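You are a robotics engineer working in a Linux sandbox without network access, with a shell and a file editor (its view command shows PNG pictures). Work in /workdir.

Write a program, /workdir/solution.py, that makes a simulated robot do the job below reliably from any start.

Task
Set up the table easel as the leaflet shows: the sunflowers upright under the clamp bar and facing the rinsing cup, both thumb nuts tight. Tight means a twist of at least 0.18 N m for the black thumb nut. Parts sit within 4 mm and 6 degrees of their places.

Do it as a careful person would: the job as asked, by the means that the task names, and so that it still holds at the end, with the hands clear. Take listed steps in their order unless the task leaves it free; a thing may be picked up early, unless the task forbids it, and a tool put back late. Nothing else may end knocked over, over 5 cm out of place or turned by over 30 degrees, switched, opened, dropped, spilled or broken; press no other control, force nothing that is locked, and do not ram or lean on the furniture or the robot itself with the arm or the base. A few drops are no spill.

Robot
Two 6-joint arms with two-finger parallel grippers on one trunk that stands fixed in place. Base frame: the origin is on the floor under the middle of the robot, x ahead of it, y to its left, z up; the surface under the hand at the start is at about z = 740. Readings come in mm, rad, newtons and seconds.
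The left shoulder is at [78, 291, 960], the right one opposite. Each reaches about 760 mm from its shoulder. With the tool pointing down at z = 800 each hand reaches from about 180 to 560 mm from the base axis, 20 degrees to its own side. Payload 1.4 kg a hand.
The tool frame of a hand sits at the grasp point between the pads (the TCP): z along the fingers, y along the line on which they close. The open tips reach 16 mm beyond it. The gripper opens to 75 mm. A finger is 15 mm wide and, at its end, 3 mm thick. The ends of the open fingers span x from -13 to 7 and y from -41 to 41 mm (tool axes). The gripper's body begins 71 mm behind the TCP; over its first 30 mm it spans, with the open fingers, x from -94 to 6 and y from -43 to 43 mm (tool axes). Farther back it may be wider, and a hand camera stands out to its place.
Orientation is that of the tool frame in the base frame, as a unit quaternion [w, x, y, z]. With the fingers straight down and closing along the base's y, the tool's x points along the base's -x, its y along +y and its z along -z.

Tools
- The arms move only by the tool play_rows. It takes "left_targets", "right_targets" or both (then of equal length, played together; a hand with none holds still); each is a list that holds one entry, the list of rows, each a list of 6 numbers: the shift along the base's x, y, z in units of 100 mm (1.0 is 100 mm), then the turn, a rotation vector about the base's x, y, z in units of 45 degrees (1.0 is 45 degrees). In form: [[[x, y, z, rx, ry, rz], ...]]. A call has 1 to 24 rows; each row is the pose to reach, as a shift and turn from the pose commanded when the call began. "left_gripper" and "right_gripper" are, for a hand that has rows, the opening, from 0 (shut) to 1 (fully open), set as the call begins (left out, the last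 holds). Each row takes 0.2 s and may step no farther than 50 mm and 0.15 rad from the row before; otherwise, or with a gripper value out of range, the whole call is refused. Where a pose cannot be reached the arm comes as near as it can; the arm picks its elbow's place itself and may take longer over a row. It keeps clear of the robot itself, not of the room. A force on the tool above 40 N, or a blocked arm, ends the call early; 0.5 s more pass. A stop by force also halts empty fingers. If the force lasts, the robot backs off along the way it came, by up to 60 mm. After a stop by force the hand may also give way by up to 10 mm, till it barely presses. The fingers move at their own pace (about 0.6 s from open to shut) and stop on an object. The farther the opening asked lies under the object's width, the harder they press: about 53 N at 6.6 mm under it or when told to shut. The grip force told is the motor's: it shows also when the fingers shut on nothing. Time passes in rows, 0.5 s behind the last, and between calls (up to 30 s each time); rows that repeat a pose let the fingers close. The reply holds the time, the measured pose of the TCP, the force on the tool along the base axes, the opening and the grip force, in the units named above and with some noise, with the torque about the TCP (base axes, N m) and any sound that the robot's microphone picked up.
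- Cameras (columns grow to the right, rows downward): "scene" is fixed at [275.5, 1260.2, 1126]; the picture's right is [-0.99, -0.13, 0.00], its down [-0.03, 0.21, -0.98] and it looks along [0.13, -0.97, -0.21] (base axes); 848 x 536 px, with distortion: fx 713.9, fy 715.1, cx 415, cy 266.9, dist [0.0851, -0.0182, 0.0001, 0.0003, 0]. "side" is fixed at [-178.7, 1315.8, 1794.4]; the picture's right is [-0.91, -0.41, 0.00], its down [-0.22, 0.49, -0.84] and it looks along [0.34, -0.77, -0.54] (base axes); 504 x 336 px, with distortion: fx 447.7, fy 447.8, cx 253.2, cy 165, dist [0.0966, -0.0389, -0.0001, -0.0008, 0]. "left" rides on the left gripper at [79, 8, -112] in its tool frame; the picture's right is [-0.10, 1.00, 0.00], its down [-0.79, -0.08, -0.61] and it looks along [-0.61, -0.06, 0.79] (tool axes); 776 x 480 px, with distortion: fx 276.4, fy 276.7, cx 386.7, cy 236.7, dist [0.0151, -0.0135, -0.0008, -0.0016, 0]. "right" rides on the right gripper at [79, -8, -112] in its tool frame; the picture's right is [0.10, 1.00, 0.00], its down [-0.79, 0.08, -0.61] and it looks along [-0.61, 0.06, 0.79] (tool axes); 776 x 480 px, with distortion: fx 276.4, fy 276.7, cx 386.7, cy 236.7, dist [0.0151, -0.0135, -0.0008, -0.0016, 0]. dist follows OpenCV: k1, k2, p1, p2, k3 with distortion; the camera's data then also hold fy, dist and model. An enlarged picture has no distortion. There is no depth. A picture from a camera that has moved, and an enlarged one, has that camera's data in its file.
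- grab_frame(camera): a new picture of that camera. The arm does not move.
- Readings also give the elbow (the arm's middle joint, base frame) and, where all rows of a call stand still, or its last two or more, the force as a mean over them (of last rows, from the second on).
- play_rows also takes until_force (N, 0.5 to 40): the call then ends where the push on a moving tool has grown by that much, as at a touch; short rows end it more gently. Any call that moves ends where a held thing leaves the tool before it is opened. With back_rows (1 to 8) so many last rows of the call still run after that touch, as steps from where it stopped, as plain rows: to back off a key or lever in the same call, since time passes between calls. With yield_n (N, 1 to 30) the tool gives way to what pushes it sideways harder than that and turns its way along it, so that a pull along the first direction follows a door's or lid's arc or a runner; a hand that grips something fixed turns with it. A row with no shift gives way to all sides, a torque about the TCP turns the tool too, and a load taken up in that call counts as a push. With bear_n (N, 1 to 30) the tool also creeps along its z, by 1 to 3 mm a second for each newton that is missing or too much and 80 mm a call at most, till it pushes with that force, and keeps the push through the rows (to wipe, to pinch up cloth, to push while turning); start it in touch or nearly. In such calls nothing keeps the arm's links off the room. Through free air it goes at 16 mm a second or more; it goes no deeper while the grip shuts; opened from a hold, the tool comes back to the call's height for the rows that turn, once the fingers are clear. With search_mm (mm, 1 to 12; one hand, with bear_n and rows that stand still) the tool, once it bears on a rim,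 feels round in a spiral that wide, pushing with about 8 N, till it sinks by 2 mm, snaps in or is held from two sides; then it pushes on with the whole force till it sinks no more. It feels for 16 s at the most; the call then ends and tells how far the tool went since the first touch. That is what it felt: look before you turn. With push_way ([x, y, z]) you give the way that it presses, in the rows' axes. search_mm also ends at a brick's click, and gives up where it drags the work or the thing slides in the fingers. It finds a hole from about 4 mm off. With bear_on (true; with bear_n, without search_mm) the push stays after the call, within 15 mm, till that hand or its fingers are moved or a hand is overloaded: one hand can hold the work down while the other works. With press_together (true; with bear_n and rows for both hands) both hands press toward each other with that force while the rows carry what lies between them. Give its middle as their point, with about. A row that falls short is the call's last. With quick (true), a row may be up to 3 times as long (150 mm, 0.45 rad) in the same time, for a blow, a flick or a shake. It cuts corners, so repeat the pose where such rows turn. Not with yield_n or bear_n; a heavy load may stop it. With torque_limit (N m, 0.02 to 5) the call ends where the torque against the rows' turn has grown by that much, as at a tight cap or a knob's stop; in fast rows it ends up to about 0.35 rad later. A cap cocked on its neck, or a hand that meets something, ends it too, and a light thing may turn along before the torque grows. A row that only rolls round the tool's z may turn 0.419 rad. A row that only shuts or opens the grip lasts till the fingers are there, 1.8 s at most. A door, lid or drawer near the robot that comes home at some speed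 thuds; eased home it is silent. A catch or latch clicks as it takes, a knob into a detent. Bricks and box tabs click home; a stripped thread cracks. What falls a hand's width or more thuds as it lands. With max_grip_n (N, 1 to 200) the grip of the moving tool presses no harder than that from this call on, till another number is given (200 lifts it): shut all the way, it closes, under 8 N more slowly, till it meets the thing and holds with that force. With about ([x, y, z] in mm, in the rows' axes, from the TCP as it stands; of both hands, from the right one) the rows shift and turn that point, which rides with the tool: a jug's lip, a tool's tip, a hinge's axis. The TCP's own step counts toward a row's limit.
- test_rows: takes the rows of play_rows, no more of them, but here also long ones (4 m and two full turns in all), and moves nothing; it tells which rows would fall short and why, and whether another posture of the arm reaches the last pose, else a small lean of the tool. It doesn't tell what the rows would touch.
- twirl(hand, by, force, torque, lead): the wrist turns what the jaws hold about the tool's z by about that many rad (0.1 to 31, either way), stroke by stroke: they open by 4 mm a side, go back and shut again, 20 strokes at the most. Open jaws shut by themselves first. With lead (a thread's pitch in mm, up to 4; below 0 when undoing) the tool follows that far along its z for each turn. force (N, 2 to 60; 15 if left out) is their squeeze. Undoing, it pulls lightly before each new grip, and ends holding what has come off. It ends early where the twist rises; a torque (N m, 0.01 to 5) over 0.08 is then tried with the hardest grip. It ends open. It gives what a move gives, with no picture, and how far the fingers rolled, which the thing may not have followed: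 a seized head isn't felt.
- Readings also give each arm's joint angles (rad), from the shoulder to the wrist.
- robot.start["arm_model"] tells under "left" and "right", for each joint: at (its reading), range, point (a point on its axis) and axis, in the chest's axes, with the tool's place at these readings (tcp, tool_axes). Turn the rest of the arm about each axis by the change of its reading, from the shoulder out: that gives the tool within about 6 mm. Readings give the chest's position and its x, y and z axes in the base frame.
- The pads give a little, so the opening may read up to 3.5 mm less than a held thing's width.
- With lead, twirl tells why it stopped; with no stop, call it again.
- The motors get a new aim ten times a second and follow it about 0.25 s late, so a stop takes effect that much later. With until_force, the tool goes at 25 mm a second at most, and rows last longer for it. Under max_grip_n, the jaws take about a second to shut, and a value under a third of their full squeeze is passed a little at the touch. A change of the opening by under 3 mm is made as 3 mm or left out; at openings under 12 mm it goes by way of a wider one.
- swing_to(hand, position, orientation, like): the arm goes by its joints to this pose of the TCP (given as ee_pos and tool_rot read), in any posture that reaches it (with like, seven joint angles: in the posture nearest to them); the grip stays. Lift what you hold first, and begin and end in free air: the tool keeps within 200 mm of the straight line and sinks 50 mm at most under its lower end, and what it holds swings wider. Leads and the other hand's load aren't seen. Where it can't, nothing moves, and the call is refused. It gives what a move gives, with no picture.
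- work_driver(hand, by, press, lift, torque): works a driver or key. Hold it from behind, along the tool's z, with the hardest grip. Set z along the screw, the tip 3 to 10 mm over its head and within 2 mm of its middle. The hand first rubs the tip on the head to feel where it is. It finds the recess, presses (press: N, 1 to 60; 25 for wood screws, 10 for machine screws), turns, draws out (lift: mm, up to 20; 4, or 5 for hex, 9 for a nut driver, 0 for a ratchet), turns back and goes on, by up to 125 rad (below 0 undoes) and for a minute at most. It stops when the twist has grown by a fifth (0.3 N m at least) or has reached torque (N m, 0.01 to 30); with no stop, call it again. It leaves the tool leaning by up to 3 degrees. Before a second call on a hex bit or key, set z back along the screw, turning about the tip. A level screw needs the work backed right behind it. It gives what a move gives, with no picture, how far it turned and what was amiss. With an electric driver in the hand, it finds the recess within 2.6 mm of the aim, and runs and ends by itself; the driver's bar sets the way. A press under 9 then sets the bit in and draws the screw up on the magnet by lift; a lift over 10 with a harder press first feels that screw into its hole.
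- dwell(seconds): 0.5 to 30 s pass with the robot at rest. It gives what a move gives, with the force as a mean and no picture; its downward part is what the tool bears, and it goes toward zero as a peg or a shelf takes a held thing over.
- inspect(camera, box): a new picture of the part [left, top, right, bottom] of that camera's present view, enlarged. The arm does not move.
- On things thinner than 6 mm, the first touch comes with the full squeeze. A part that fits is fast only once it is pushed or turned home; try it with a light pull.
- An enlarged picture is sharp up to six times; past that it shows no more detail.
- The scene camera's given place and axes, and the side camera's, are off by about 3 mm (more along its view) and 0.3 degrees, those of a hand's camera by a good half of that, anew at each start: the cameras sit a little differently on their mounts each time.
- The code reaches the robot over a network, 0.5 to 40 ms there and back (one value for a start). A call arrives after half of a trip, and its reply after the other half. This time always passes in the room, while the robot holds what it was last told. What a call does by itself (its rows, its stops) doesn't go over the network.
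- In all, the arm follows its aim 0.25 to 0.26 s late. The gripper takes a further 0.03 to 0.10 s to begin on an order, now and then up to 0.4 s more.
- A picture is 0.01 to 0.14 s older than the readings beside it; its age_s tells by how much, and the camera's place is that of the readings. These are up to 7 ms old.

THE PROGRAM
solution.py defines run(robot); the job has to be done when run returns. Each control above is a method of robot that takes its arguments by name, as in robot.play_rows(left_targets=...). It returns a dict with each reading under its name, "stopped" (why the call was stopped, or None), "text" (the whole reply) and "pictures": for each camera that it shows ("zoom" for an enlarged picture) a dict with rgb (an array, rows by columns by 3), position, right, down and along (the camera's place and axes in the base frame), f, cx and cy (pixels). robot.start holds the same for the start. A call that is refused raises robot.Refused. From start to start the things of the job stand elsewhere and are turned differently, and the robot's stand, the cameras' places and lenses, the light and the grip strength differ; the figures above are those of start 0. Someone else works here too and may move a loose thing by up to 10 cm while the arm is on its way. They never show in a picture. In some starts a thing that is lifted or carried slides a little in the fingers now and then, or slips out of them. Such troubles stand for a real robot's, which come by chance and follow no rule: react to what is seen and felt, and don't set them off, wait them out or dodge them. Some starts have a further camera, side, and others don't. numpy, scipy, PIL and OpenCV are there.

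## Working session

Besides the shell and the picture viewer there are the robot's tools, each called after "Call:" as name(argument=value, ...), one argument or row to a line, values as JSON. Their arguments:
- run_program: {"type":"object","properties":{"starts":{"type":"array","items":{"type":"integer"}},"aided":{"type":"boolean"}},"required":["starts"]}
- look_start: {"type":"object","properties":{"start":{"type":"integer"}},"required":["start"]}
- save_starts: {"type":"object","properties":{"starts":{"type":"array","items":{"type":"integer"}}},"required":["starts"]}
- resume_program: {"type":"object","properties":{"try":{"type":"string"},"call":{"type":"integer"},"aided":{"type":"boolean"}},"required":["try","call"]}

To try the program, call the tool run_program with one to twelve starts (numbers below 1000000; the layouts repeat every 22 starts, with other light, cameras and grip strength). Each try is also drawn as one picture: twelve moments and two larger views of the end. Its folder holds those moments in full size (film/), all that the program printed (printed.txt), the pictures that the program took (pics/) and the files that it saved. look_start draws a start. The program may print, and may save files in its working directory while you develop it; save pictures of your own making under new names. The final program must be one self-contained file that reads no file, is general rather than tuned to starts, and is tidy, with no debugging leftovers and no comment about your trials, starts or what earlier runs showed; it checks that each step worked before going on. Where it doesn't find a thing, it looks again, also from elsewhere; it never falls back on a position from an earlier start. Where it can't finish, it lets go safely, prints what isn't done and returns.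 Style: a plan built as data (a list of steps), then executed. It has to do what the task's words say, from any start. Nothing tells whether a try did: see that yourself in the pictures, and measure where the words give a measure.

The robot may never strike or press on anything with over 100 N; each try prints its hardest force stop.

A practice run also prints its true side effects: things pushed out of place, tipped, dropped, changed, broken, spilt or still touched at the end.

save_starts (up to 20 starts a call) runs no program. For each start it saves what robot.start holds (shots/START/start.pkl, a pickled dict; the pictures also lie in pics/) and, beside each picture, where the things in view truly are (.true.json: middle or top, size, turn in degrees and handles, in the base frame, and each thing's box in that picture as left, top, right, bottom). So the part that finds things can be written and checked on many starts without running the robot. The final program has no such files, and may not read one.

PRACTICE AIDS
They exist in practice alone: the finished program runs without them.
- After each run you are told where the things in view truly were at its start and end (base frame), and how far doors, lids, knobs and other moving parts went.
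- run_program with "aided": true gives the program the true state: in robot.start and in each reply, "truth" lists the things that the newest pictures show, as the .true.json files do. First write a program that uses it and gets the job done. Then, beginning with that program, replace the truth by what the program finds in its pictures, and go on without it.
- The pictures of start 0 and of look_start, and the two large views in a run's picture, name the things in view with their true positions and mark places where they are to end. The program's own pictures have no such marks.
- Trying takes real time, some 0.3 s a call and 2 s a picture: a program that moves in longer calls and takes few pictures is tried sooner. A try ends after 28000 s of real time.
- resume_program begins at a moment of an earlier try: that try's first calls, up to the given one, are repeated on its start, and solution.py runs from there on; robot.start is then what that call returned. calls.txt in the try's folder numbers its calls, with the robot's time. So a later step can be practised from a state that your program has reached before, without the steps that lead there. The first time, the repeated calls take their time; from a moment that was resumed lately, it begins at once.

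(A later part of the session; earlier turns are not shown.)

```bash
cd /workdir; cat src/b_shapes.py src/g_grasps.py src/i_sight.py
```

```text
# ---------------------------------------------------------------- shapes of the parts

OUTER, RIM = 0, 1
BEVEL = 0.15


class Solid:
    """A convex body, kept as its corners and its bounding planes."""

    def __init__(self, corners):
        self.corners = np.asarray(corners, float)
        planes = ConvexHull(self.corners).equations
        _, first = np.unique(np.round(planes, 4) + 0.0, axis=0, return_index=True)
        self.normals, self.offsets = planes[first, :3], planes[first, 3]
        self.middle = (self.corners.min(0) + self.corners.max(0)) / 2
        self.radius = np.linalg.norm(self.corners - self.middle, axis=1).max()

    def distance(self, P):
        return (P @ self.normals.T + self.offsets).max(-1)

    def skin(self, spacing):
        """Points spread over the surface, corners included."""
        points = [self.corners]
        for a, b, c in self.corners[ConvexHull(self.corners).simplices]:
            n = int(2 * max(np.linalg.norm(b - a), np.linalg.norm(c - a), np.linalg.norm(c - b)) / spacing) + 1
            u, v = np.divmod(np.arange((n + 1) ** 2), n + 1)
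            points.append((a + np.outer(u, b - a) / n + np.outer(v, c - a) / n)[u + v <= n])
        points = np.vstack(points)
        first = np.unique(np.round(points / spacing), axis=0, return_index=True)[1]
        return np.unique(np.vstack([self.corners, points[first]]), axis=0)

    def hides(self, eye, P, grow):
        """Which of the points P lie behind this body, grown by so much, as seen from eye."""
        start = self.normals @ eye + self.offsets - grow
        slope = (P - eye) @ self.normals.T
        slope[np.abs(slope) < 1e-9] = 1e-9
        t = -start / slope
        enter = np.where(slope < 0, t, 0.0).max(1)
        leave = np.where(slope > 0, t, 1.0).min(1)
        return np.maximum(enter, 0.0) < np.minimum(leave, 1.0)


def cuboid(lo, hi):
    return Solid([[x, y, z] for x in (lo[0], hi[0]) for y in (lo[1], hi[1]) for z in (lo[2], hi[2])])


def drum(radius, z0, z1, x=0.0, y=0.0):
    a = np.arange(12) * math.pi / 6
    return Solid([[x + radius * math.cos(t), y + radius * math.sin(t), z] for t in a for z in (z0, z1)])


class Shape:
    """A part as points along its edges (for pictures) and convex bodies (for hiding and clearance)."""

    def __init__(self, wood_below=-np.inf):
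        self.wood_below, self.solids, self.rounds, self.rows = wood_below, [], [], []

    def line(self, a, b, n1, n2, kind):
        inward = BEVEL * (n1 + n2) if kind == OUTER else 0.0
        a, b = np.array(a, float) - inward, np.array(b, float) - inward
        length = np.linalg.norm(b - a)
        count = int(np.clip(length / 2.0, 5, 40))
        for s in np.linspace(1.5 / length, 1 - 1.5 / length, count):
            self.rows.append(np.r_[a + s * (b - a), unit(b - a), n1, n2, kind, self.edge_count()])
        self.rows[-1][-1] += 0.5

    def edge_count(self):
        return math.ceil(self.rows[-1][-1]) if self.rows else 0

    def box(self, lo, hi, without=None):
        """A block; `without` = (axis, end) leaves out the edges of one face."""
        self.solids.append(cuboid(lo, hi))
        ends, axes = np.array([lo, hi], float), np.eye(3)
        for k in range(3):
            i, j = (k + 1) % 3, (k + 2) % 3
            for u in (0, 1):
                for v in (0, 1):
                    if without in ((i, u), (j, v)):
                        continue
                    a = ends[u, i] * axes[i] + ends[v, j] * axes[j]
                    self.line(a + lo[k] * axes[k], a + hi[k] * axes[k],
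                              (2 * u - 1) * axes[i], (2 * v - 1) * axes[j], OUTER)
        return self

    def slot(self, x, y, z, wide, deep, face=1):
        c = [np.array([x + i * wide / 2, y + j * deep / 2, z]) for i, j in ((-1, -1), (1, -1), (1, 1), (-1, 1))]
        for k, wall in enumerate((EY, -EX, -EY, EX)):
            self.line(c[k], c[(k + 1) % 4], face * EZ, wall, RIM)
        return self

    def ring(self, x, y, z, radius, face=1, kind=RIM):
        count = 4 * int(np.clip(radius, 4, 12))
        for k in range(count):
            a = 2 * math.pi * (k + 0.5) / count
            out = np.array([math.cos(a), math.sin(a), 0.0])
            self.rows.append(np.r_[np.array([x, y, z]) + radius * out, np.cross(EZ, out), face * EZ,
                                   out if kind == OUTER else -out, kind, self.edge_count()])
            if (k + 1) % (count // 4) == 0:
                self.rows[-1][-1] += 0.5
        return self

    def round(self, radius, z0, z1):
        self.solids.append(drum(radius, z0, z1))
        self.rounds.append((radius, z0, z1))
        return self

    def done(self):
        self.rows = np.array(self.rows)
        self.rows[:, -1] = np.floor(self.rows[:, -1])
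        corners = np.vstack([s.corners for s in self.solids])
        self.lo, self.hi = corners.min(0), corners.max(0)
        self.middle, self.radius = (self.lo + self.hi) / 2, np.linalg.norm(self.hi - self.lo) / 2
        self.corners = corners
        self.skin = np.vstack([s.skin(11.0) for s in self.solids])
        return self

    def edges(self, eye):
        """Rows (point, tangent, two face normals, kind, edge number) of the edges turned toward eye."""
        rows, number = [self.rows], self.rows[-1, -1]
        reach, toward = math.hypot(eye[0], eye[1]), math.atan2(eye[1], eye[0])
        for radius, z0, z1 in self.rounds:
            for sign in (-1, 1) if reach > 1.5 * radius else ():
                a = toward + sign * math.acos(radius / reach)
                out, number = np.array([math.cos(a), math.sin(a), 0.0]), number + 1
                front = np.array([math.cos(toward), math.sin(toward), 0.0])
                rows.append([np.r_[radius * out + z * EZ, EZ, front, unit(out - 0.3 * front), OUTER, number]
                             for z in np.linspace(z0 + 1, z1 - 1, int(np.clip((z1 - z0) / 1.5, 4, 16)))])
        rows = np.vstack(rows)
        sight = unit(eye - rows[:, :3])
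        f1, f2 = (sight * rows[:, 6:9]).sum(1), (sight * rows[:, 9:12]).sum(1)
        facing = np.where(rows[:, 12] == OUTER, np.maximum(f1, f2), f1)
        keep = facing > 0.08
        return rows[keep], f1[keep], f2[keep]


# The frames of the foot and the bars sit midway between the two posts, with the easel's front toward -y.
POST_X, BEAM_TOP, PLATE_TOP, RECESS_Y = 60.0, 40.0, 18.0, -75.0
SHOULDER, POST_TOP, STUD_TOP = 62.0, 236.0, 258.6
GROOVE_Y = -21.0
MORTISE, LEDGE_GROOVE, CLAMP_GROOVE, RECESS = 36.0, 14.8, 7.0, 8.0


def build_shapes():
    foot = Shape(np.inf).box((-110, -22, 0), (110, 22, BEAM_TOP)).ring(0, RECESS_Y, PLATE_TOP, 25.0)
    foot.box((-90, -110, 0), (90, -22, PLATE_TOP), (1, 1)).box((-90, 22, 0), (90, 60, PLATE_TOP), (1, 0))
    post = Shape(POST_TOP + 0.1).box((-13, -7, 0), (13, 7, SHOULDER), (2, 1)).box((-9, -7, SHOULDER), (9, 7, POST_TOP), (2, 0))
    post.round(2.7, POST_TOP, STUD_TOP).ring(0, 0, STUD_TOP, 2.5, 1, OUTER)
    ledge = Shape(np.inf).box((-108, -36, 0), (108, 14, 26)).slot(0, GROOVE_Y, 26, 184.2, 16.6)
    clamp = Shape(np.inf).box((-82, -38, 0), (82, 14, 18))
    head = Shape(np.inf).box((-85, -12, 0), (85, 12, 14))
    for s in (-1, 1):
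        foot.slot(s * POST_X, 0, BEAM_TOP, 26.8, 14.6)
        ledge.slot(s * POST_X, 0, 26, 19.1, 14.8).slot(s * POST_X, 0, 0, 19.1, 14.8, -1)
        clamp.slot(s * POST_X, 0, 18, 19.1, 14.9).slot(s * POST_X, 0, 0, 19.1, 14.9, -1)
        head.ring(s * POST_X, 0, 14, 3.8).ring(s * POST_X, 0, 0, 3.8, -1)
        post.line((13 * s, -7, SHOULDER), (13 * s, 7, SHOULDER), EZ, s * EX, OUTER)
    cup = Shape().round(24, 0, 50).ring(0, 0, 50, 24, 1, OUTER).ring(0, 0, 0.3, 24, -1, OUTER).ring(0, 0, 50, 21.5)
    nut = Shape().round(13.8, 5, 13).ring(0, 0, 14, 13.2, 1, OUTER).ring(0, 0, 4.2, 13.2, -1, OUTER)
    nut.ring(0, 0, 14, 2.8).solids.append(drum(9, 0, 5))
    leaflet = Shape()
    leaflet.solids.append(Solid([[x, y, z] for x in (-210, 210) for y, z in ((0, 0), (152, 264), (192, 0))]))
    up, face = unit([0, 152, 262]), unit([0, -262, 152])
    for s in (-1, 1):
        leaflet.line((210 * s, 0, 2), (210 * s, 152, 264), face, s * EX, OUTER)
    leaflet.line((-210, 0, 2), (210, 0, 2), face, -up, OUTER)
    leaflet.line((-210, 152, 264), (210, 152, 264), face, up, OUTER)
    shapes = dict(foot=foot, post=post, ledge=ledge, clamp=clamp, head=head, cup=cup, nut=nut, leaflet=leaflet,
                  canvas=Shape().box((-90, -7.5, 0), (90, 7.5, 130)),
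                  block=Shape(np.inf).box((-105, -30, 0), (105, 30, 18)))
    return {kind: shape.done() for kind, shape in shapes.items()}


SHAPES = build_shapes()

# ---------------------------------------------------------------- the robot's own shape

FINGER = [(-9, 0, 16), (7, 0, 16), (-9, 3.5, 16), (7, 3.5, 16), (7, 11, -25), (7, 25, -58), (7, 25, -71),
          (7, 0, -71), (-94, 0, -71), (-94, 12, -71), (-94, 0, -63), (-94, 12, -63)]
FINGERS = {s: Solid(np.array(FINGER) * (1, s, 1)) for s in (-1, 1)}
FINGER_SKIN = FINGERS[1].skin(9.0)
PALM = [cuboid((-94, -46, -101), (6, 46, -71)), drum(33, -225, -101, x=-44), cuboid((-20, -12, -130), (80, 12, -114)),
        cuboid((72, -20, -140), (104, 20, -108))]
PALM_SKIN = np.vstack([s.skin(18.0) for s in PALM])
PALM_BALLS = np.array([(-20, 0, -85, 55), (-68, 0, -85, 55), (-44, 0, -135, 38), (-44, 0, -195, 40), (30, 0, -122, 22),
                       (60, 0, -122, 20), (88, 0, -124, 24), (-35, 0, -50, 48), (-5, 0, -10, 32)], float)
BALL = Solid(unit([(i, j, k) for i in (-1, 0, 1) for j in (-1, 0, 1) for k in (-1, 0, 1) if i or j or k]))
CHEST = cuboid((-90, -440, 780), (168, 440, 862))
TRUNK = [CHEST, drum(55, 860, 1800), drum(50, 860, 970, 60, 300), drum(50, 860, 970, 60, -300)]
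SURROUNDINGS = [cuboid((150, 690, 700), (1200, 1200, 1020)), cuboid((150, -1300, 700), (1200, -800, 1100))]


def hand_skin(opening):
    side = FINGER_SKIN + (0, opening / 2, 0)
    return np.vstack([side, side * (1, -1, 1), PALM_SKIN])


def arm_balls(points, axes):
    """Centres and radii of balls that cover the links from the shoulder to the wrist."""
    p2, p3, p4, p5 = (points[..., k, :] for k in (1, 2, 3, 4))
    fore = unit(p4 - p3)
    lift = np.cross(fore, axes[..., 1, :])
    centres = [p2 + s * (p3 - p2) for s in (0.0, 0.2, 0.4, 0.6, 0.8, 1.0)]
    centres += [p3 + s * (p4 - p3) + 55 * (1 - s) * lift for s in (0.15, 0.32, 0.49, 0.66, 0.83, 1.0)]
    centres += [p5, p5 + 62 * axes[..., 4, :]]
    return np.stack(centres, -2), np.array([46.0] * 6 + [40.0] * 6 + [38.0, 46.0])
# ---------------------------------------------------------------- grasps and seats

PAD = np.array([-1.0, 0.0, 8.0])
Grasps = namedtuple("Grasps", "poses widths worth")
Seat = namedtuple("Seat", "pose mouths bases")


def turns_of(count):
    return np.array([pose(R=rot(EZ * 2 * math.pi * k / count)) for k in range(count)])


SYMMETRY = {kind: turns_of(dict(post=2, head=2, cup=24, nut=24).get(kind, 1)) for kind in SHAPES}


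def grasp_pose(point, closing, down, lean):
    along = rot(closing * lean) @ down
    return pose(point, np.column_stack([np.cross(closing, along), closing, along])) @ pose(-PAD)


def build_grasps(kind):
    """Tool poses in a part's frame, as an array [grasp, symmetry], with their widths and how good they are."""
    found = []

    def add(point, closing, down, leans, width, worth, lift=True, sides=(1, -1)):
        for lean in np.array(leans) * DEG:
            rise = -down * 8.0 * (abs(math.cos(lean)) + abs(math.sin(lean))) * lift
            for side in sides:
                found.append((grasp_pose(point + rise, side * closing, down, side * lean), width, worth - 0.3 * lean ** 2))

    leans = (-52, -46, -38, -28, -15, 0, 15, 28, 38, 46, 52)
    if kind == "post":
        for z in (45, 80, 105, 135, 170, 205):
            add(np.array([0, 4.5, z]), EX, EY, (-30, -20, -10, 0, 10, 20, 35, 48), 26 if z < SHOULDER else 18, -abs(z - 90) / 200)
    elif kind == "nut":
        add(3.0 * EZ, EY, -EZ, leans, 28, 0.0, sides=(1,))
    elif kind == "cup":
        add(24.0 * EZ, EY, -EZ, leans, 48, 0.0, sides=(1,))
        add(32.0 * EZ, EY, -EZ, (46, 52, 58, 64), 48, -0.2, sides=(1,))
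    elif kind == "canvas":
        for x in (-30, -15, 0, 15, 30):
            add(np.array([x, 0, 118.0]), EY, -EZ, (-52, -46, -38, -28, -20, -10, 0, 10, 20, 28, 38, 46, 52), 15, -abs(x) / 200, lift=False)
        for x, z, some in ((83, 118, (15, 28, 40, 52, 62, 72, 82, 92)), (83, 85, (62, 72, 82, 92))):
            for s in (1, -1):
                add(np.array([s * x, 0.0, z]), EY, -EZ, s * np.array(some), 15, -0.2, lift=False)
    else:
        middle, width, floor, spots, arm = dict(foot=(0, 44, 21, (0, 30, 60, 95), 90), ledge=(-11, 50, 4, (0, 30, 86, 96), 250),
                                                clamp=(-12, 52, 3, (0, 25, 50, 70), 200), head=(0, 24, 2.5, (0, 30, 72), 200))[kind]
        for x in sorted({sign * spot for spot in spots for sign in (1, -1)}):
            add(np.array([x, middle, floor]), EY, -EZ, leans, width, -abs(x) / arm, sides=(1,) if kind == "head" else (1, -1))
    poses, widths, worth = (np.array(column) for column in zip(*found))
    return Grasps(SYMMETRY[kind] @ poses[:, None], widths, worth)


GRASPS = {kind: build_grasps(kind) for kind in ("foot", "post", "ledge", "canvas", "clamp", "head", "nut", "cup")}


def build_seats():
    """Where each part belongs in the foot's frame, what it rests on, and the openings on its way down.

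    An opening is given by the part's height above its place as it gets there, and by the play (mm) that it has.
    """
    base, posts = BEAM_TOP - MORTISE, ("post1", "post2")
    canvas, top, tip = base + SHOULDER + 26 - LEDGE_GROOVE, base + POST_TOP, base + STUD_TOP
    rows = dict(post1=((-POST_X, 0, base), [(BEAM_TOP, 0.5)], ("foot",)),
                post2=((POST_X, 0, base), [(BEAM_TOP, 0.5)], ("foot",)),
                ledge=((0, 0, base + SHOULDER), [(tip, 2.5), (top, 0.5)], posts),
                canvas=((0, GROOVE_Y, canvas), [(canvas + LEDGE_GROOVE, 0.7)], ("ledge",)),
                clamp=((0, 0, canvas + 130 - CLAMP_GROOVE), [(tip, 2.5), (top, 0.5), (canvas + 130, None)], posts),
                head=((0, 0, top), [(tip, 0.6)], posts),
                nut1=((-POST_X, 0, top + 14), [(tip, 0.5)], posts[:1]),
                nut2=((POST_X, 0, top + 14), [(tip, 0.5)], posts[1:]),
                cup=((0, RECESS_Y, PLATE_TOP - RECESS), [(PLATE_TOP, 0.7)], ("foot",)))
    return {name: Seat(pose(place), [(z - place[2], play) for z, play in mouths], bases)
            for name, (place, mouths, bases) in rows.items()}


SEATS = build_seats()
# ---------------------------------------------------------------- keeping an eye on the parts

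def around(point, radius):
    return np.asarray(point) + radius * np.vstack([np.eye(3), -np.eye(3)])


def aimed(eyes, target):
    """Camera poses [eye, roll] that show the target above the fingers."""
    along = unit(target - eyes)
    right = unit(np.cross(along, EZ) + 1e-6)
    C = np.tile(np.eye(4), (len(eyes), 1, 1))
    C[:, :3] = np.stack([right, np.cross(along, right), along, eyes], -1)
    rolls = [pose(R=rot(EZ * roll) @ rot(EY * pan) @ rot(-EX * dip))
             for roll in np.arange(12) * math.pi / 6 for pan, dip in ((0, 0.25), (0, 0.5), (0.5, 0.25), (-0.5, 0.25))]
    return C[:, None] @ np.array(rolls)


class Eyes:
    def __init__(self, rig):
        self.rig, self.world = rig, rig.world
        self.fixed = [camera for camera in ("scene", "side") if camera in self.world.lens]
        self.views = []

    def preview(self, camera, points, parts, q=None):
        """The box to enlarge around the points, and the edges of the parts that it should show."""
        world, lens = self.world, self.world.lens[camera]
        C = world.camera(camera) if q is None else world.tool(camera, q) @ world.mount[camera]
        box = lens.box(apply(inv(C), points))
        if box is None:
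            return None, []
        view, screens = lens.enlarged(box), world.screens(camera, q)
        return box, [Edges(view, C, part.shape, world.place(part), besides(screens, part)) for part in parts]

    def watch(self, parts, cameras, points=None):
        """Look at the parts and refine their poses; returns those that should have shown and did not."""
        world, self.views = self.world, []
        if points is None:
            points = np.vstack([around(apply(world.place(p), p.shape.middle), p.shape.radius + 25) for p in parts])
        best = {}
        for camera in cameras:
            box, edges = self.preview(camera, points, parts)
            if any(len(e) >= 14 for e in edges):
                self.views.append((self.rig.picture(camera, box), camera))
                for name, fit in world.see(*self.views[-1]).items():
                    best[name] = max(best.get(name, 0.0), fit.found)
        return [part for part in parts if best.get(part.name, 1.0) < SEEN and not self.search(part)]

    def backing(self, part):
        """For each of the last pictures: how many of the part's edges it shows, if it shows most of them."""
        fits = [self.world.fit(view, camera, part)[1] for view, camera in self.views]
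        return [fit.expected * fit.found * (fit.found > 0.7) if fit else 0.0 for fit in fits]

    def accept(self, part):
        """Refine a part from the last pictures, the clearest first, if they back its pose."""
        backing = self.backing(part)
        if max(backing, default=0.0) < 5:
            return False
        for k in np.argsort(backing)[::-1]:
            self.world.see(*self.views[k], [part])
        return True

    def search(self, part):
        """Look for a part in the last pictures a little way from where it was expected."""
        world, P = self.world, self.world.P.copy()
        for size in (4.0, 10.0):
            if isinstance(part.parent, str):
                world.loosen(part, doubt((size, 0.5, size), (1, 1.5 * size, 1)), world.tool(part.parent) @ pose(PAD))
            else:
                middle = pose(apply(world.place(part), part.shape.middle))
                world.loosen(part, doubt(size, size / 2) if part.parent else doubt((size, size, 0), (0, 0, size / 2)), middle)
            if self.accept(part):
                return True
            world.P = P.copy()
        return False

    def information(self, camera, points, held, bases, q=None):
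        """What a picture would tell of the held part's pose against the bases', about the middle of the points."""
        doubts, edges = [], self.preview(camera, points, [held] + bases, q)[1]
        for group in (slice(0, 1), slice(1, None)):
            H = np.diag(doubt(10.0, 10.0) ** -2)
            for part, e in list(zip([held] + bases, edges))[group]:
                lever = apply(self.world.place(part), part.shape.middle) - points.mean(0)
                G = np.hstack([e.gradient[:, :3], e.gradient[:, 3:] + np.cross(lever, e.gradient[:, :3])])
                H = H + G.T @ (G * (e.share / e.noise ** 2)[:, None])
            doubts.append(np.linalg.inv(H))
        return np.linalg.inv(sum(doubts) + np.diag(doubt(0.1, 0.05) ** 2))

    def viewpoints(self, hand, target, distances, heights, keep_clear=()):
        """Postures, the easiest for each place, in which a hand's camera faces a target."""
        world = self.world
        eyes = np.array([target + d * np.array([math.cos(a) * math.cos(e), math.sin(a) * math.cos(e), math.sin(e)])
                         for d in distances for e in np.array(heights) * DEG for a in np.arange(18) * math.pi / 9])
        q = world.joints(hand, aimed(eyes, target) @ inv(world.mount[hand]))
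        scores = np.minimum(slack(q), 0.25) - 0.02 * np.linalg.norm((q - world.q[hand]) * JOINT_COST, axis=-1)
        q = q[np.arange(len(q))[:, None], np.argsort(-scores, axis=1)[:, :3]].reshape(-1, 6)
        space = Space(world, hand, world.opening[hand])
        covers = [space.other] + [world.balls(OTHER[hand], posture) for posture in keep_clear]
        space.other = tuple(np.concatenate(column) for column in zip(*covers))
        good = slack(q) > 0.08
        if good.any():
            good[good] = space.clearance(q[good]) > 28
        good = good.reshape(-1, 3)
        return q.reshape(-1, 3, 6)[good.any(1), good.argmax(1)[good.any(1)]]

    def best_viewpoints(self, hand, points, held, bases, keep_clear):
        """Postures for the free hand from which it sees best how the held part stands to the bases."""
        q = self.viewpoints(hand, points.mean(0), (230, 330), (0, 20, 45), keep_clear)
        known = sum(self.information(camera, points, held, bases) for camera in self.fixed + [OTHER[hand]]) / 2
        weights = np.array([1.0, 1.0, 0.3, 600.0, 600.0, 0.0 if held.kind in ("nut", "cup") else 3000.0])
        q = q[::1 + len(q) // 40]
        errors = [np.diag(np.linalg.inv(known + self.information(hand, points, held, bases, posture))) @ weights for posture in q]
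        return q[np.argsort(errors)[:3]]
```

```bash
cd /workdir; cat src/d_world.py src/c_view.py
```

```text
# ---------------------------------------------------------------- what is known of the scene

SEEN = 0.62
PIVOT = np.array([400.0, 0.0, 850.0])
PLAY = np.array([0.12, 0.05, 0.02, 0.03, 0.10, 0.06]) * DEG
WOBBLE = np.array([0.07, 0.07, 0.07, 0.16, 0.13, 0.09]) * DEG
# An arm's errors: joint offsets, their slopes, passing errors, base shift and tilt, camera shift and tilt.
OFFSET, SLOPE, PASSING, BASE, MOUNT = (slice(6 * k, 6 * k + 6) for k in range(5))
ARM_DOUBT = np.r_[np.array([1.2, 0.8, 0.8, 2.0, 2.0, 2.0]) * DEG, np.array([0.2, 0.3, 0.2, 0.3, 0.45, 0.15]) * DEG, WOBBLE,
                  6.0, 6.0, 5.0, 0.4 * DEG, 0.7 * DEG, 1e-5, 1.5, 1.5, 2.2, np.full(3, 0.2 * DEG)]
CAMERA_DOUBT = np.r_[3.0, 3.0, 5.0, np.full(3, 0.3 * DEG)]
PARTS = dict(foot="foot", leaflet="leaflet", canvas="canvas", block="block", ledge="ledge", post1="post", post2="post",
             clamp="clamp", head="head", cup="cup", nut1="nut", nut2="nut")


def doubt(shift, turn):
    """Standard deviations of a pose: millimetres along and degrees about three axes."""
    return np.r_[np.ones(3) * shift, np.ones(3) * turn * DEG]


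def carry(T, point=(0, 0, 0)):
    """Maps a small shift and turn in a frame's own axes, about a point of it, to one about PIVOT in base axes."""
    R = T[:3, :3]
    return np.block([[R, skew(apply(T, point) - PIVOT) @ R], [np.zeros((3, 3)), R]])


def nudge(T, x, point=(0, 0, 0)):
    R, point = rot(x[3:]), np.asarray(point, float)
    return T @ pose(x[:3] + point - R @ point, R)


def besides(screens, part):
    return [body for owner, bodies in screens.items() if owner is not part for body in bodies]


class Part:
    def __init__(self, name, kind, first):
        self.name, self.kind, self.shape = name, kind, SHAPES[kind]
        self.at = slice(first, first + 6)
        self.parent = self.local = self.rest = self.last = None
        self.sure = self.fitted = False

    @property
    def known(self):
        return self.local is not None


class World:
    """A Kalman filter over the arms' errors, the cameras' errors and the poses of the parts."""

    def __init__(self, start):
        self.arm = {"left": 0, "right": 30}
        self.fixed = {"scene": slice(60, 66), "side": slice(66, 72)}
        self.parts = {name: Part(name, kind, 72 + 6 * k) for k, (name, kind) in enumerate(PARTS.items())}
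        self.x = np.zeros(72 + 6 * len(PARTS))
        self.P = np.diag(np.r_[ARM_DOUBT, ARM_DOUBT, CAMERA_DOUBT, CAMERA_DOUBT, np.ones(6 * len(PARTS))] ** 2)
        self.lens = {name: View(picture) for name, picture in start["pictures"].items()}
        self.q, self.play, self.mount, self.opening = {}, {}, {}, {}
        self.flex = {hand: np.zeros(6) for hand in SIDE}
        for hand in SIDE:
            self.errors(hand)[OFFSET][1], self.errors(hand)[BASE][4] = 0.6 * DEG, -0.8 * DEG
            self.q[hand], self.play[hand] = joints_of(hand, start["arm_model"][hand]["at"]), np.zeros(6)
            self.mount[hand] = inv(forward(hand, self.q[hand])) @ self.lens[hand].given
            self.opening[hand] = start[hand + "_width"]

    def errors(self, hand):
        return self.x[self.arm[hand]:self.arm[hand] + 30]

    def present(self):
        return [part for part in self.parts.values() if part.known]

    def held(self, hand):
        return next((part for part in self.parts.values() if part.parent == hand), None)

    def carrier(self, part):
        """The hand that carries a part, by itself or by what it sits on; None if it stands on the table."""
        return self.carrier(part.parent) if isinstance(part.parent, Part) else part.parent

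    # The arms

    @staticmethod
    def bends(q):
        bend = q - (0.0, 0.4, 1.5, 1.0, 0.0, 0.0)
        bend[..., 3] = np.tanh(3 * (math.pi - q[..., 1:4].sum(-1)) - 1.0)
        return bend

    def twist(self, hand, q):
        e = self.errors(hand)
        return e[OFFSET] + e[SLOPE] * self.bends(q) + e[PASSING] + self.play[hand] + self.flex[hand]

    def base(self, hand):
        return nudge(np.eye(4), self.errors(hand)[BASE], arm_base(hand))

    def tool(self, hand, q=None):
        """The tool's true pose at these joint readings."""
        q = self.q[hand] if q is None else q
        return self.base(hand) @ forward(hand, q + self.twist(hand, q))

    def joints(self, hand, T):
        """The joint readings at which the tool truly has this pose."""
        q = inverse(hand, inv(self.base(hand)) @ T)
        return q - self.twist(hand, q - self.twist(hand, q))

    def balls(self, hand, q=None, palm=True):
        """Centres and radii of balls that cover an arm."""
        q = self.q[hand] if q is None else q
        points, axes, T = chain(hand, q + self.twist(hand, q))
        centres, radii = arm_balls(points, axes)
        if palm:
            centres, radii = np.vstack([centres, apply(T, PALM_BALLS[:, :3])]), np.r_[radii, PALM_BALLS[:, 3]]
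        return apply(self.base(hand), centres), radii

    def moved(self, hand, q):
        step = q - self.q[hand]
        self.q[hand] = q
        self.play[hand] = np.clip(self.play[hand] - step, -PLAY, PLAY)
        kept = np.exp(-np.maximum(np.abs(step) - 0.0012, 0) / 0.06 - max(np.linalg.norm(step) - 0.003, 0) / 0.3)
        i = np.arange(6) + self.arm[hand] + PASSING.start
        self.x[i] *= kept
        self.P[i] *= kept[:, None]
        self.P[:, i] *= kept
        self.P[i, i] += WOBBLE ** 2 * (1 - kept ** 2)

    def flexed(self, hand, flex):
        """The links bend under a push by this much more than the joints read."""
        i = np.arange(6) + self.arm[hand] + PASSING.start
        self.P[i, i] += np.minimum(0.4 * np.abs(flex - self.flex[hand]), WOBBLE) ** 2
        self.flex[hand] = flex

    # Frames: a hand's name, a part, or None for the room

    def place(self, frame):
        if frame is None:
            return np.eye(4)
        return self.tool(frame) if isinstance(frame, str) else self.place(frame.parent) @ frame.local

    def sensitivity(self, frame):
        if isinstance(frame, Part):
            J = self.sensitivity(frame.parent)
            J[:, frame.at] = carry(self.place(frame), frame.shape.middle)
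            return J
        J = np.zeros((6, len(self.x)))
        if frame is not None:
            q, base = self.q[frame], self.base(frame)
            points, axes, _ = chain(frame, q + self.twist(frame, q))
            axes = axes @ base[:3, :3].T
            joints = np.vstack([np.cross(axes, PIVOT - apply(base, points)).T, axes.T])
            J[:, self.arm[frame]:self.arm[frame] + 24] = np.hstack(
                [joints, joints * self.bends(q), joints, carry(base, arm_base(frame))])
        return J

    def camera(self, name):
        if name in SIDE:
            return nudge(self.tool(name) @ self.mount[name], self.errors(name)[MOUNT])
        return nudge(self.lens[name].given, self.x[self.fixed[name]])

    def camera_sensitivity(self, name):
        J = self.sensitivity(name if name in SIDE else None)
        at = slice(self.arm[name] + MOUNT.start, self.arm[name] + MOUNT.stop) if name in SIDE else self.fixed[name]
        J[:, at] = carry(self.camera(name))
        return J

    def spread(self, a, b, point):
        """The covariance of frame a's pose against frame b's, about a point, in base axes."""
        J = np.linalg.solve(carry(pose(point)), self.sensitivity(a) - self.sensitivity(b))
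        return J @ self.P @ J.T

    # Changing what is known

    def put(self, part, parent, local, sigma):
        part.parent, part.local, part.sure = parent, local, True
        self.P[part.at] = self.P[:, part.at] = 0.0
        self.loosen(part, sigma)

    def loosen(self, part, sigma, axes=None):
        """The part may have moved by sigma along and about the given axes (its own, if none are given)."""
        A = np.eye(6) if axes is None else np.linalg.solve(carry(self.place(part), part.shape.middle), carry(axes))
        self.P[part.at, part.at] += A @ np.diag(np.square(sigma)) @ A.T

    def attach(self, part, parent):
        T = self.place(part)
        A = np.eye(len(self.x))
        A[part.at] += np.linalg.solve(carry(T, part.shape.middle), self.sensitivity(part.parent) - self.sensitivity(parent))
        self.P = A @ self.P @ A.T
        part.parent, part.local = parent, inv(self.place(parent)) @ T

    def relabel(self, part, turn):
        """Give a symmetric part another of its equivalent frames."""
        A = np.kron(np.eye(2), turn[:3, :3].T)
        part.local = part.local @ turn
        self.P[part.at] = A @ self.P[part.at]
        self.P[:, part.at] = self.P[:, part.at] @ A.T

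    def learn(self, J, information, pull):
        PJ = self.P @ J.T
        gain = PJ @ np.linalg.inv(np.eye(len(J)) + information @ J @ PJ)
        dx = gain @ pull
        self.P -= gain @ information @ PJ.T
        self.P = (self.P + self.P.T) / 2
        self.x[:72] += dx[:72]
        for part in self.present():
            part.local = nudge(part.local, dx[part.at], part.shape.middle)

    def assume(self, part, frame, local, axes, sigma):
        """Take in that a part has this pose in a frame, to within sigma along and about the given axes."""
        J = np.linalg.solve(carry(axes), self.sensitivity(part) - self.sensitivity(frame))
        D = inv(axes) @ self.place(frame) @ local @ inv(self.place(part)) @ axes
        self.learn(J, np.diag(sigma ** -2.0), np.r_[D[:3, 3], rotvec(D[:3, :3])] / sigma ** 2)

    # Pictures

    def arm_bodies(self, hand, q=None, margin=6.0, opening=None):
        q = self.q[hand] if q is None else q
        T, half = self.tool(hand, q), (self.opening[hand] if opening is None else opening) / 2
        bodies = [(FINGERS[s], T @ pose((0, s * half, 0)), margin / 3) for s in (-1, 1)]
        bodies += [(solid, T, margin) for solid in PALM]
        return bodies + [(BALL, pose(c), r) for c, r in zip(*self.balls(hand, q, palm=False))]

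    def screens(self, camera, q=None):
        """Everything that may stand in a camera's way, by owner; for a hand's camera, with that arm in posture q."""
        bodies = {part: [(solid, T, -0.6) for T in [self.place(part)] for solid in part.shape.solids]
                  for part in self.present() if part.sure}
        for hand in SIDE:
            arm = self.arm_bodies(hand, q if hand == camera else None)
            bodies[hand] = arm[:4] + arm[6:] if hand == camera else arm
        return {**bodies, None: [(CHEST, np.eye(4), 5.0)]}

    def fit(self, view, camera, part, screens=None, spread=None):
        T = self.place(part)
        J = np.linalg.solve(carry(pose(apply(T, part.shape.middle))),
                            self.sensitivity(part) - self.camera_sensitivity(camera))
        spread = J @ self.P @ J.T if spread is None else spread
        return J, align(view, self.camera(camera), part.shape, T, spread, besides(screens or self.screens(camera), part))

    def take_in(self, part, J, fit):
        floor = np.diag((doubt(1.0, 0.3) if part.kind == "leaflet" else doubt(0.08, 0.04)) ** 2)
        soften = np.linalg.inv(np.eye(6) + fit.information @ floor) * (0.3 if part.kind in ("leaflet", "canvas") else 1.0)
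        self.learn(J, soften @ fit.information, soften @ fit.pull)

    def see(self, view, camera, parts=None):
        """Refine the parts from a picture; returns the fit of each that should show in it."""
        result, screens = {}, self.screens(camera)
        for part in parts or sorted(self.present(), key=lambda p: (p.shape.wood_below < 0, -p.shape.radius)):
            J, fit = self.fit(view, camera, part, screens) if part.sure else (None, None)
            if fit is None:
                continue
            result[part.name] = fit
            if fit.found > SEEN:
                self.take_in(part, J, fit)
                if np.abs(fit.error[:3]).max() > 1.0:
                    screens = self.screens(camera)
        return result
# ---------------------------------------------------------------- pictures

Fit = namedtuple("Fit", "error information pull found expected")


class View:
    """One picture with its lens; points are given in the camera's axes."""

    def __init__(self, picture):
        axes = np.column_stack([picture["right"], picture["down"], picture["along"]])
        u, _, vt = np.linalg.svd(axes)
        self.given = pose(picture["position"], u @ vt)
        self.f = np.array([picture["f"], picture.get("fy", picture["f"])], float)
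        self.centre = np.array([picture["cx"], picture["cy"]], float)
        self.dist = np.asarray(picture.get("dist", np.zeros(5)), float)
        self.rgb = np.ascontiguousarray(picture["rgb"], np.uint8)
        self.size = np.array(self.rgb.shape[1::-1])
        self.smooth = cv2.GaussianBlur(self.rgb.astype(np.float32), (0, 0), 0.8)

    def project(self, P):
        z = np.maximum(P[..., 2], 1.0)
        x, y = np.clip(P[..., 0] / z, -2.2, 2.2), np.clip(P[..., 1] / z, -2.2, 2.2)
        k1, k2, p1, p2, k3 = self.dist
        r2 = np.minimum(x * x + y * y, 3.6)
        k = 1 + r2 * (k1 + r2 * (k2 + r2 * k3))
        u = x * k + 2 * p1 * x * y + p2 * (r2 + 2 * x * x)
        v = y * k + 2 * p2 * x * y + p1 * (r2 + 2 * y * y)
        return np.stack([u, v], -1) * self.f + self.centre

    def rays(self, uv):
        K = np.array([[self.f[0], 0, self.centre[0]], [0, self.f[1], self.centre[1]], [0, 0, 1]])
        xy = cv2.undistortPoints(np.asarray(uv, float).reshape(-1, 1, 2), K, self.dist)[:, 0]
        return np.column_stack([xy, np.ones(len(xy))])

    def shows(self, P, border=4):
        uv = self.project(P)
        return (P[..., 2] > 15) & (uv > border).all(-1) & (uv < self.size - 1 - border).all(-1)

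    def box(self, P):
        """The part of the picture that takes in the points, or None if they lie outside it."""
        if not self.shows(P, -20).any():
            return None
        uv = np.clip(self.project(P[P[:, 2] > 15]), 0, self.size)
        lo, hi = uv.min(0), uv.max(0)
        size = self.size * np.clip(((hi - lo) / self.size).max(), 1 / 6, 1.0)
        corner = np.clip((lo + hi - size) / 2, 0, self.size - size)
        return [int(v) for v in np.r_[corner, corner + size]]

    def enlarged(self, box):
        """The lens of an enlarged picture of this box, without its pixels."""
        view, zoom = copy.copy(self), self.size[0] / (box[2] - box[0])
        view.f, view.centre = self.f * zoom, (self.centre - box[:2]) * zoom
        return view

    def colours(self, uv):
        uv = uv.astype(np.float32)
        return cv2.remap(self.smooth, uv[..., 0], uv[..., 1], cv2.INTER_LINEAR, borderMode=cv2.BORDER_REPLICATE)


def redness(rgb):
    return np.log((rgb[..., 0] + 6.0) / (rgb[..., 1] + 6.0))


def hidden(eye, P, bodies):
    """Which points lie behind any of the bodies, each given as (solid, pose, margin)."""
    out = np.zeros(len(P), bool)
    if not len(P):
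        return out
    sight = unit(P - eye)
    for solid, T, grow in bodies:
        c = apply(T, solid.middle) - eye
        near = (c @ c - (sight @ c) ** 2 < (solid.radius + abs(grow)) ** 2) & ~out
        if near.any():
            back = inv(T)
            out[near] = solid.hides(apply(back, eye), apply(back, P[near]), grow)
    return out


class Edges:
    """The edge points of a part that a picture should show."""

    def __init__(self, view, camera, shape, T, bodies):
        eye = camera[:3, 3]
        rows, f1, f2 = shape.edges(apply(inv(T), eye))
        W = apply(T, rows[:, :3])
        W[np.abs(W[:, 2] - TABLE) < 0.45, 2] += 0.3
        P = apply(inv(camera), W)
        turn = camera[:3, :3].T @ T[:3, :3]
        uv = view.project(P)
        along = view.project(P + 0.5 * rows[:, 3:6] @ turn.T) - uv
        length = np.linalg.norm(along, axis=1) + 1e-9
        scale = view.f[0] / np.maximum(P[:, 2], 1.0)
        grazing = (rows[:, 12] == OUTER) & (np.minimum(f1, f2) > 0) & (np.minimum(f1, f2) < 0.08)
        keep = view.shows(P) & (length > 0.12 * scale) & ~grazing
        keep[keep] = ~hidden(eye, W[keep], bodies + [(solid, T, -0.6) for solid in shape.solids])
        cells = np.column_stack([rows[:, 13], uv // 4])[keep]
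        index = np.flatnonzero(keep)[np.sort(np.unique(cells, axis=0, return_index=True)[1])]
        rows, f1, f2, P = rows[index], f1[index], f2[index], P[index]
        self.view, self.wooden, self.edge = view, rows[:, 2] < shape.wood_below, rows[:, 13].astype(int)
        self.uv, self.along, self.scale = uv[index], along[index] / length[index, None], scale[index]
        self.normal = np.column_stack([self.along[:, 1], -self.along[:, 0]])
        outward = view.project(P + 0.3 * (rows[:, 6:9] + rows[:, 9:12]) @ turn.T) - self.uv
        self.normal *= np.where((outward * self.normal).sum(1) < 0, -1.0, 1.0)[:, None]
        self.outline = (rows[:, 12] == OUTER) & (np.minimum(f1, f2) < 0)
        self.inner = rows[:, 12] == RIM
        n = self.normal * view.f / P[:, 2:]
        g = np.column_stack([n, -(n * P[:, :2]).sum(1) / P[:, 2]]) @ camera[:3, :3].T
        self.gradient = np.hstack([g, np.cross(W[index] - apply(T, shape.middle), g)])
        self.noise = np.hypot(0.35, 0.17 * self.scale)
        count = np.bincount(self.edge)[self.edge] if len(index) else np.zeros(0)
        self.share = 1.0 / (1.0 + count / 4.0)

    def __len__(self):
        return len(self.uv)

    def nearest(self, reach):
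        """For each point and each whole offset across its edge: the offset and worth of the nearest real edge."""
        steps = np.arange(-reach - 4, reach + 5)
        uv = self.uv[:, None] + steps[:, None] * self.normal[:, None]
        rgb = sum(self.view.colours(uv + k * self.along[:, None]) for k in (-2, 0, 2)) / 3
        change = rgb[:, 4:-2] - rgb[:, 2:-4]
        tone = change.mean(-1)
        size = np.sqrt(tone ** 2 + 6.0 * ((change - tone[..., None]) ** 2).mean(-1))
        a, b, c = size[:, :-2], size[:, 1:-1], size[:, 2:]
        strength = b / (rgb[:, 4:-4].mean(-1) + 25.0)
        worth = (b >= a) & (b > c) & (strength > 0.028) & (b > 0.35 * maximum_filter1d(b, 9, axis=1))
        worth = worth * strength / (strength + 0.05)
        if self.wooden.any():
            red = redness(rgb)
            inside, outside = red[:, 1:-7], red[:, 7:-1]
            wooden = np.where(self.outline[:, None], inside, np.minimum(inside, outside))
            wooden = np.where(self.inner[:, None], np.maximum(inside, outside), wooden)
            worth[self.wooden] *= np.clip((wooden[self.wooden] + 0.02) / 0.12, 0.0, 1.0)
        worth[worth < 0.15] = 0.0
        place = steps[4:-4] + np.clip(0.5 * (a - c) / np.minimum(a - 2 * b + c, -1e-9), -0.5, 0.5)
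        index = np.arange(2 * reach + 1)
        below = np.maximum.accumulate(np.where(worth > 0, index, -1000), axis=1)
        above = np.minimum.accumulate(np.where(worth > 0, index, 1000)[:, ::-1], axis=1)[:, ::-1]
        pick = np.clip(np.where(index - below <= above - index, below, above), 0, 2 * reach)
        return np.take_along_axis(place, pick, 1), np.take_along_axis(worth, pick, 1)


def align(view, camera, shape, T, spread, bodies):
    """Fit a part's edges to a picture, from a pose T whose error (about its middle) has covariance `spread`.

    Returns the pose's error, the information that the picture holds on it and the share of edges found.
    """
    middle = apply(T, shape.middle)
    stiff = np.linalg.inv(spread + np.diag([1e-4] * 3 + [1e-8] * 3))
    x, around, rng = np.zeros(6), spread, np.random.default_rng(0)
    for stage in range(5):
        edges = Edges(view, camera, shape, shifted(turned(T, x[3:], middle), x[:3]), bodies)
        if len(edges) < 10:
            return None
        G, each = edges.gradient, np.arange(len(edges))
        doubt = np.percentile(np.sqrt(np.maximum(((G @ around) * G).sum(1), 0)), 85)
        reach = int(np.clip(3 * doubt + 3 * edges.noise.max(), 4, 90))
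        place, worth = edges.nearest(reach)
        moves = np.zeros((1, 6))
        if doubt > 1.0:
            draws = rng.standard_normal((int(np.clip(14 * doubt, 16, 160)), 6))
            moves = np.vstack([moves, 1.2 * draws @ np.linalg.cholesky(around + 1e-10 * np.eye(6)).T])
        pairs = (G[:, :, None] * G[:, None, :]).reshape(-1, 36)
        for width in (0.5, 0.35, 0.2, 0.1, 0.05, 0.0, 0.0, 0.0) if doubt > 1.0 else (0.0,) * 4:
            at = moves @ G.T
            column = np.clip(np.rint(at).astype(int) + reach, 0, 2 * reach)
            found, soft = place[each, column], np.maximum(edges.noise, 0.4 * width * doubt)
            agree = worth[each, column] / (1 + ((found - at) / (2.5 * soft)) ** 2) ** 2
            weight = agree * edges.share / soft ** 2
            H, b = (weight @ pairs).reshape(-1, 6, 6), (weight * found) @ G
            moves = np.linalg.solve(H + stiff, (b - stiff @ x)[..., None])[..., 0]
        total = x + moves
        best = np.argmax(agree @ np.sqrt(edges.share) * 1.5 - 0.5 * ((total @ stiff) * total).sum(1))
        pull = b[best] + H[best] @ x
        x, moved = total[best], np.abs(moves[best] @ G.T).max()
        around = spread * (0.15 if moved > 12 and stage < 2 else 0.0) + np.linalg.inv(H[best] + stiff)
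        if moved < 0.7:
            break
    hit = (worth[each, column[best]] > 0) & (np.abs(found[best] - at[best]) < 3.0 * edges.noise)
    weights = np.sqrt(edges.share)
    return Fit(x, H[best], pull, float(hit @ weights / weights.sum()), float(weights.sum()))
```

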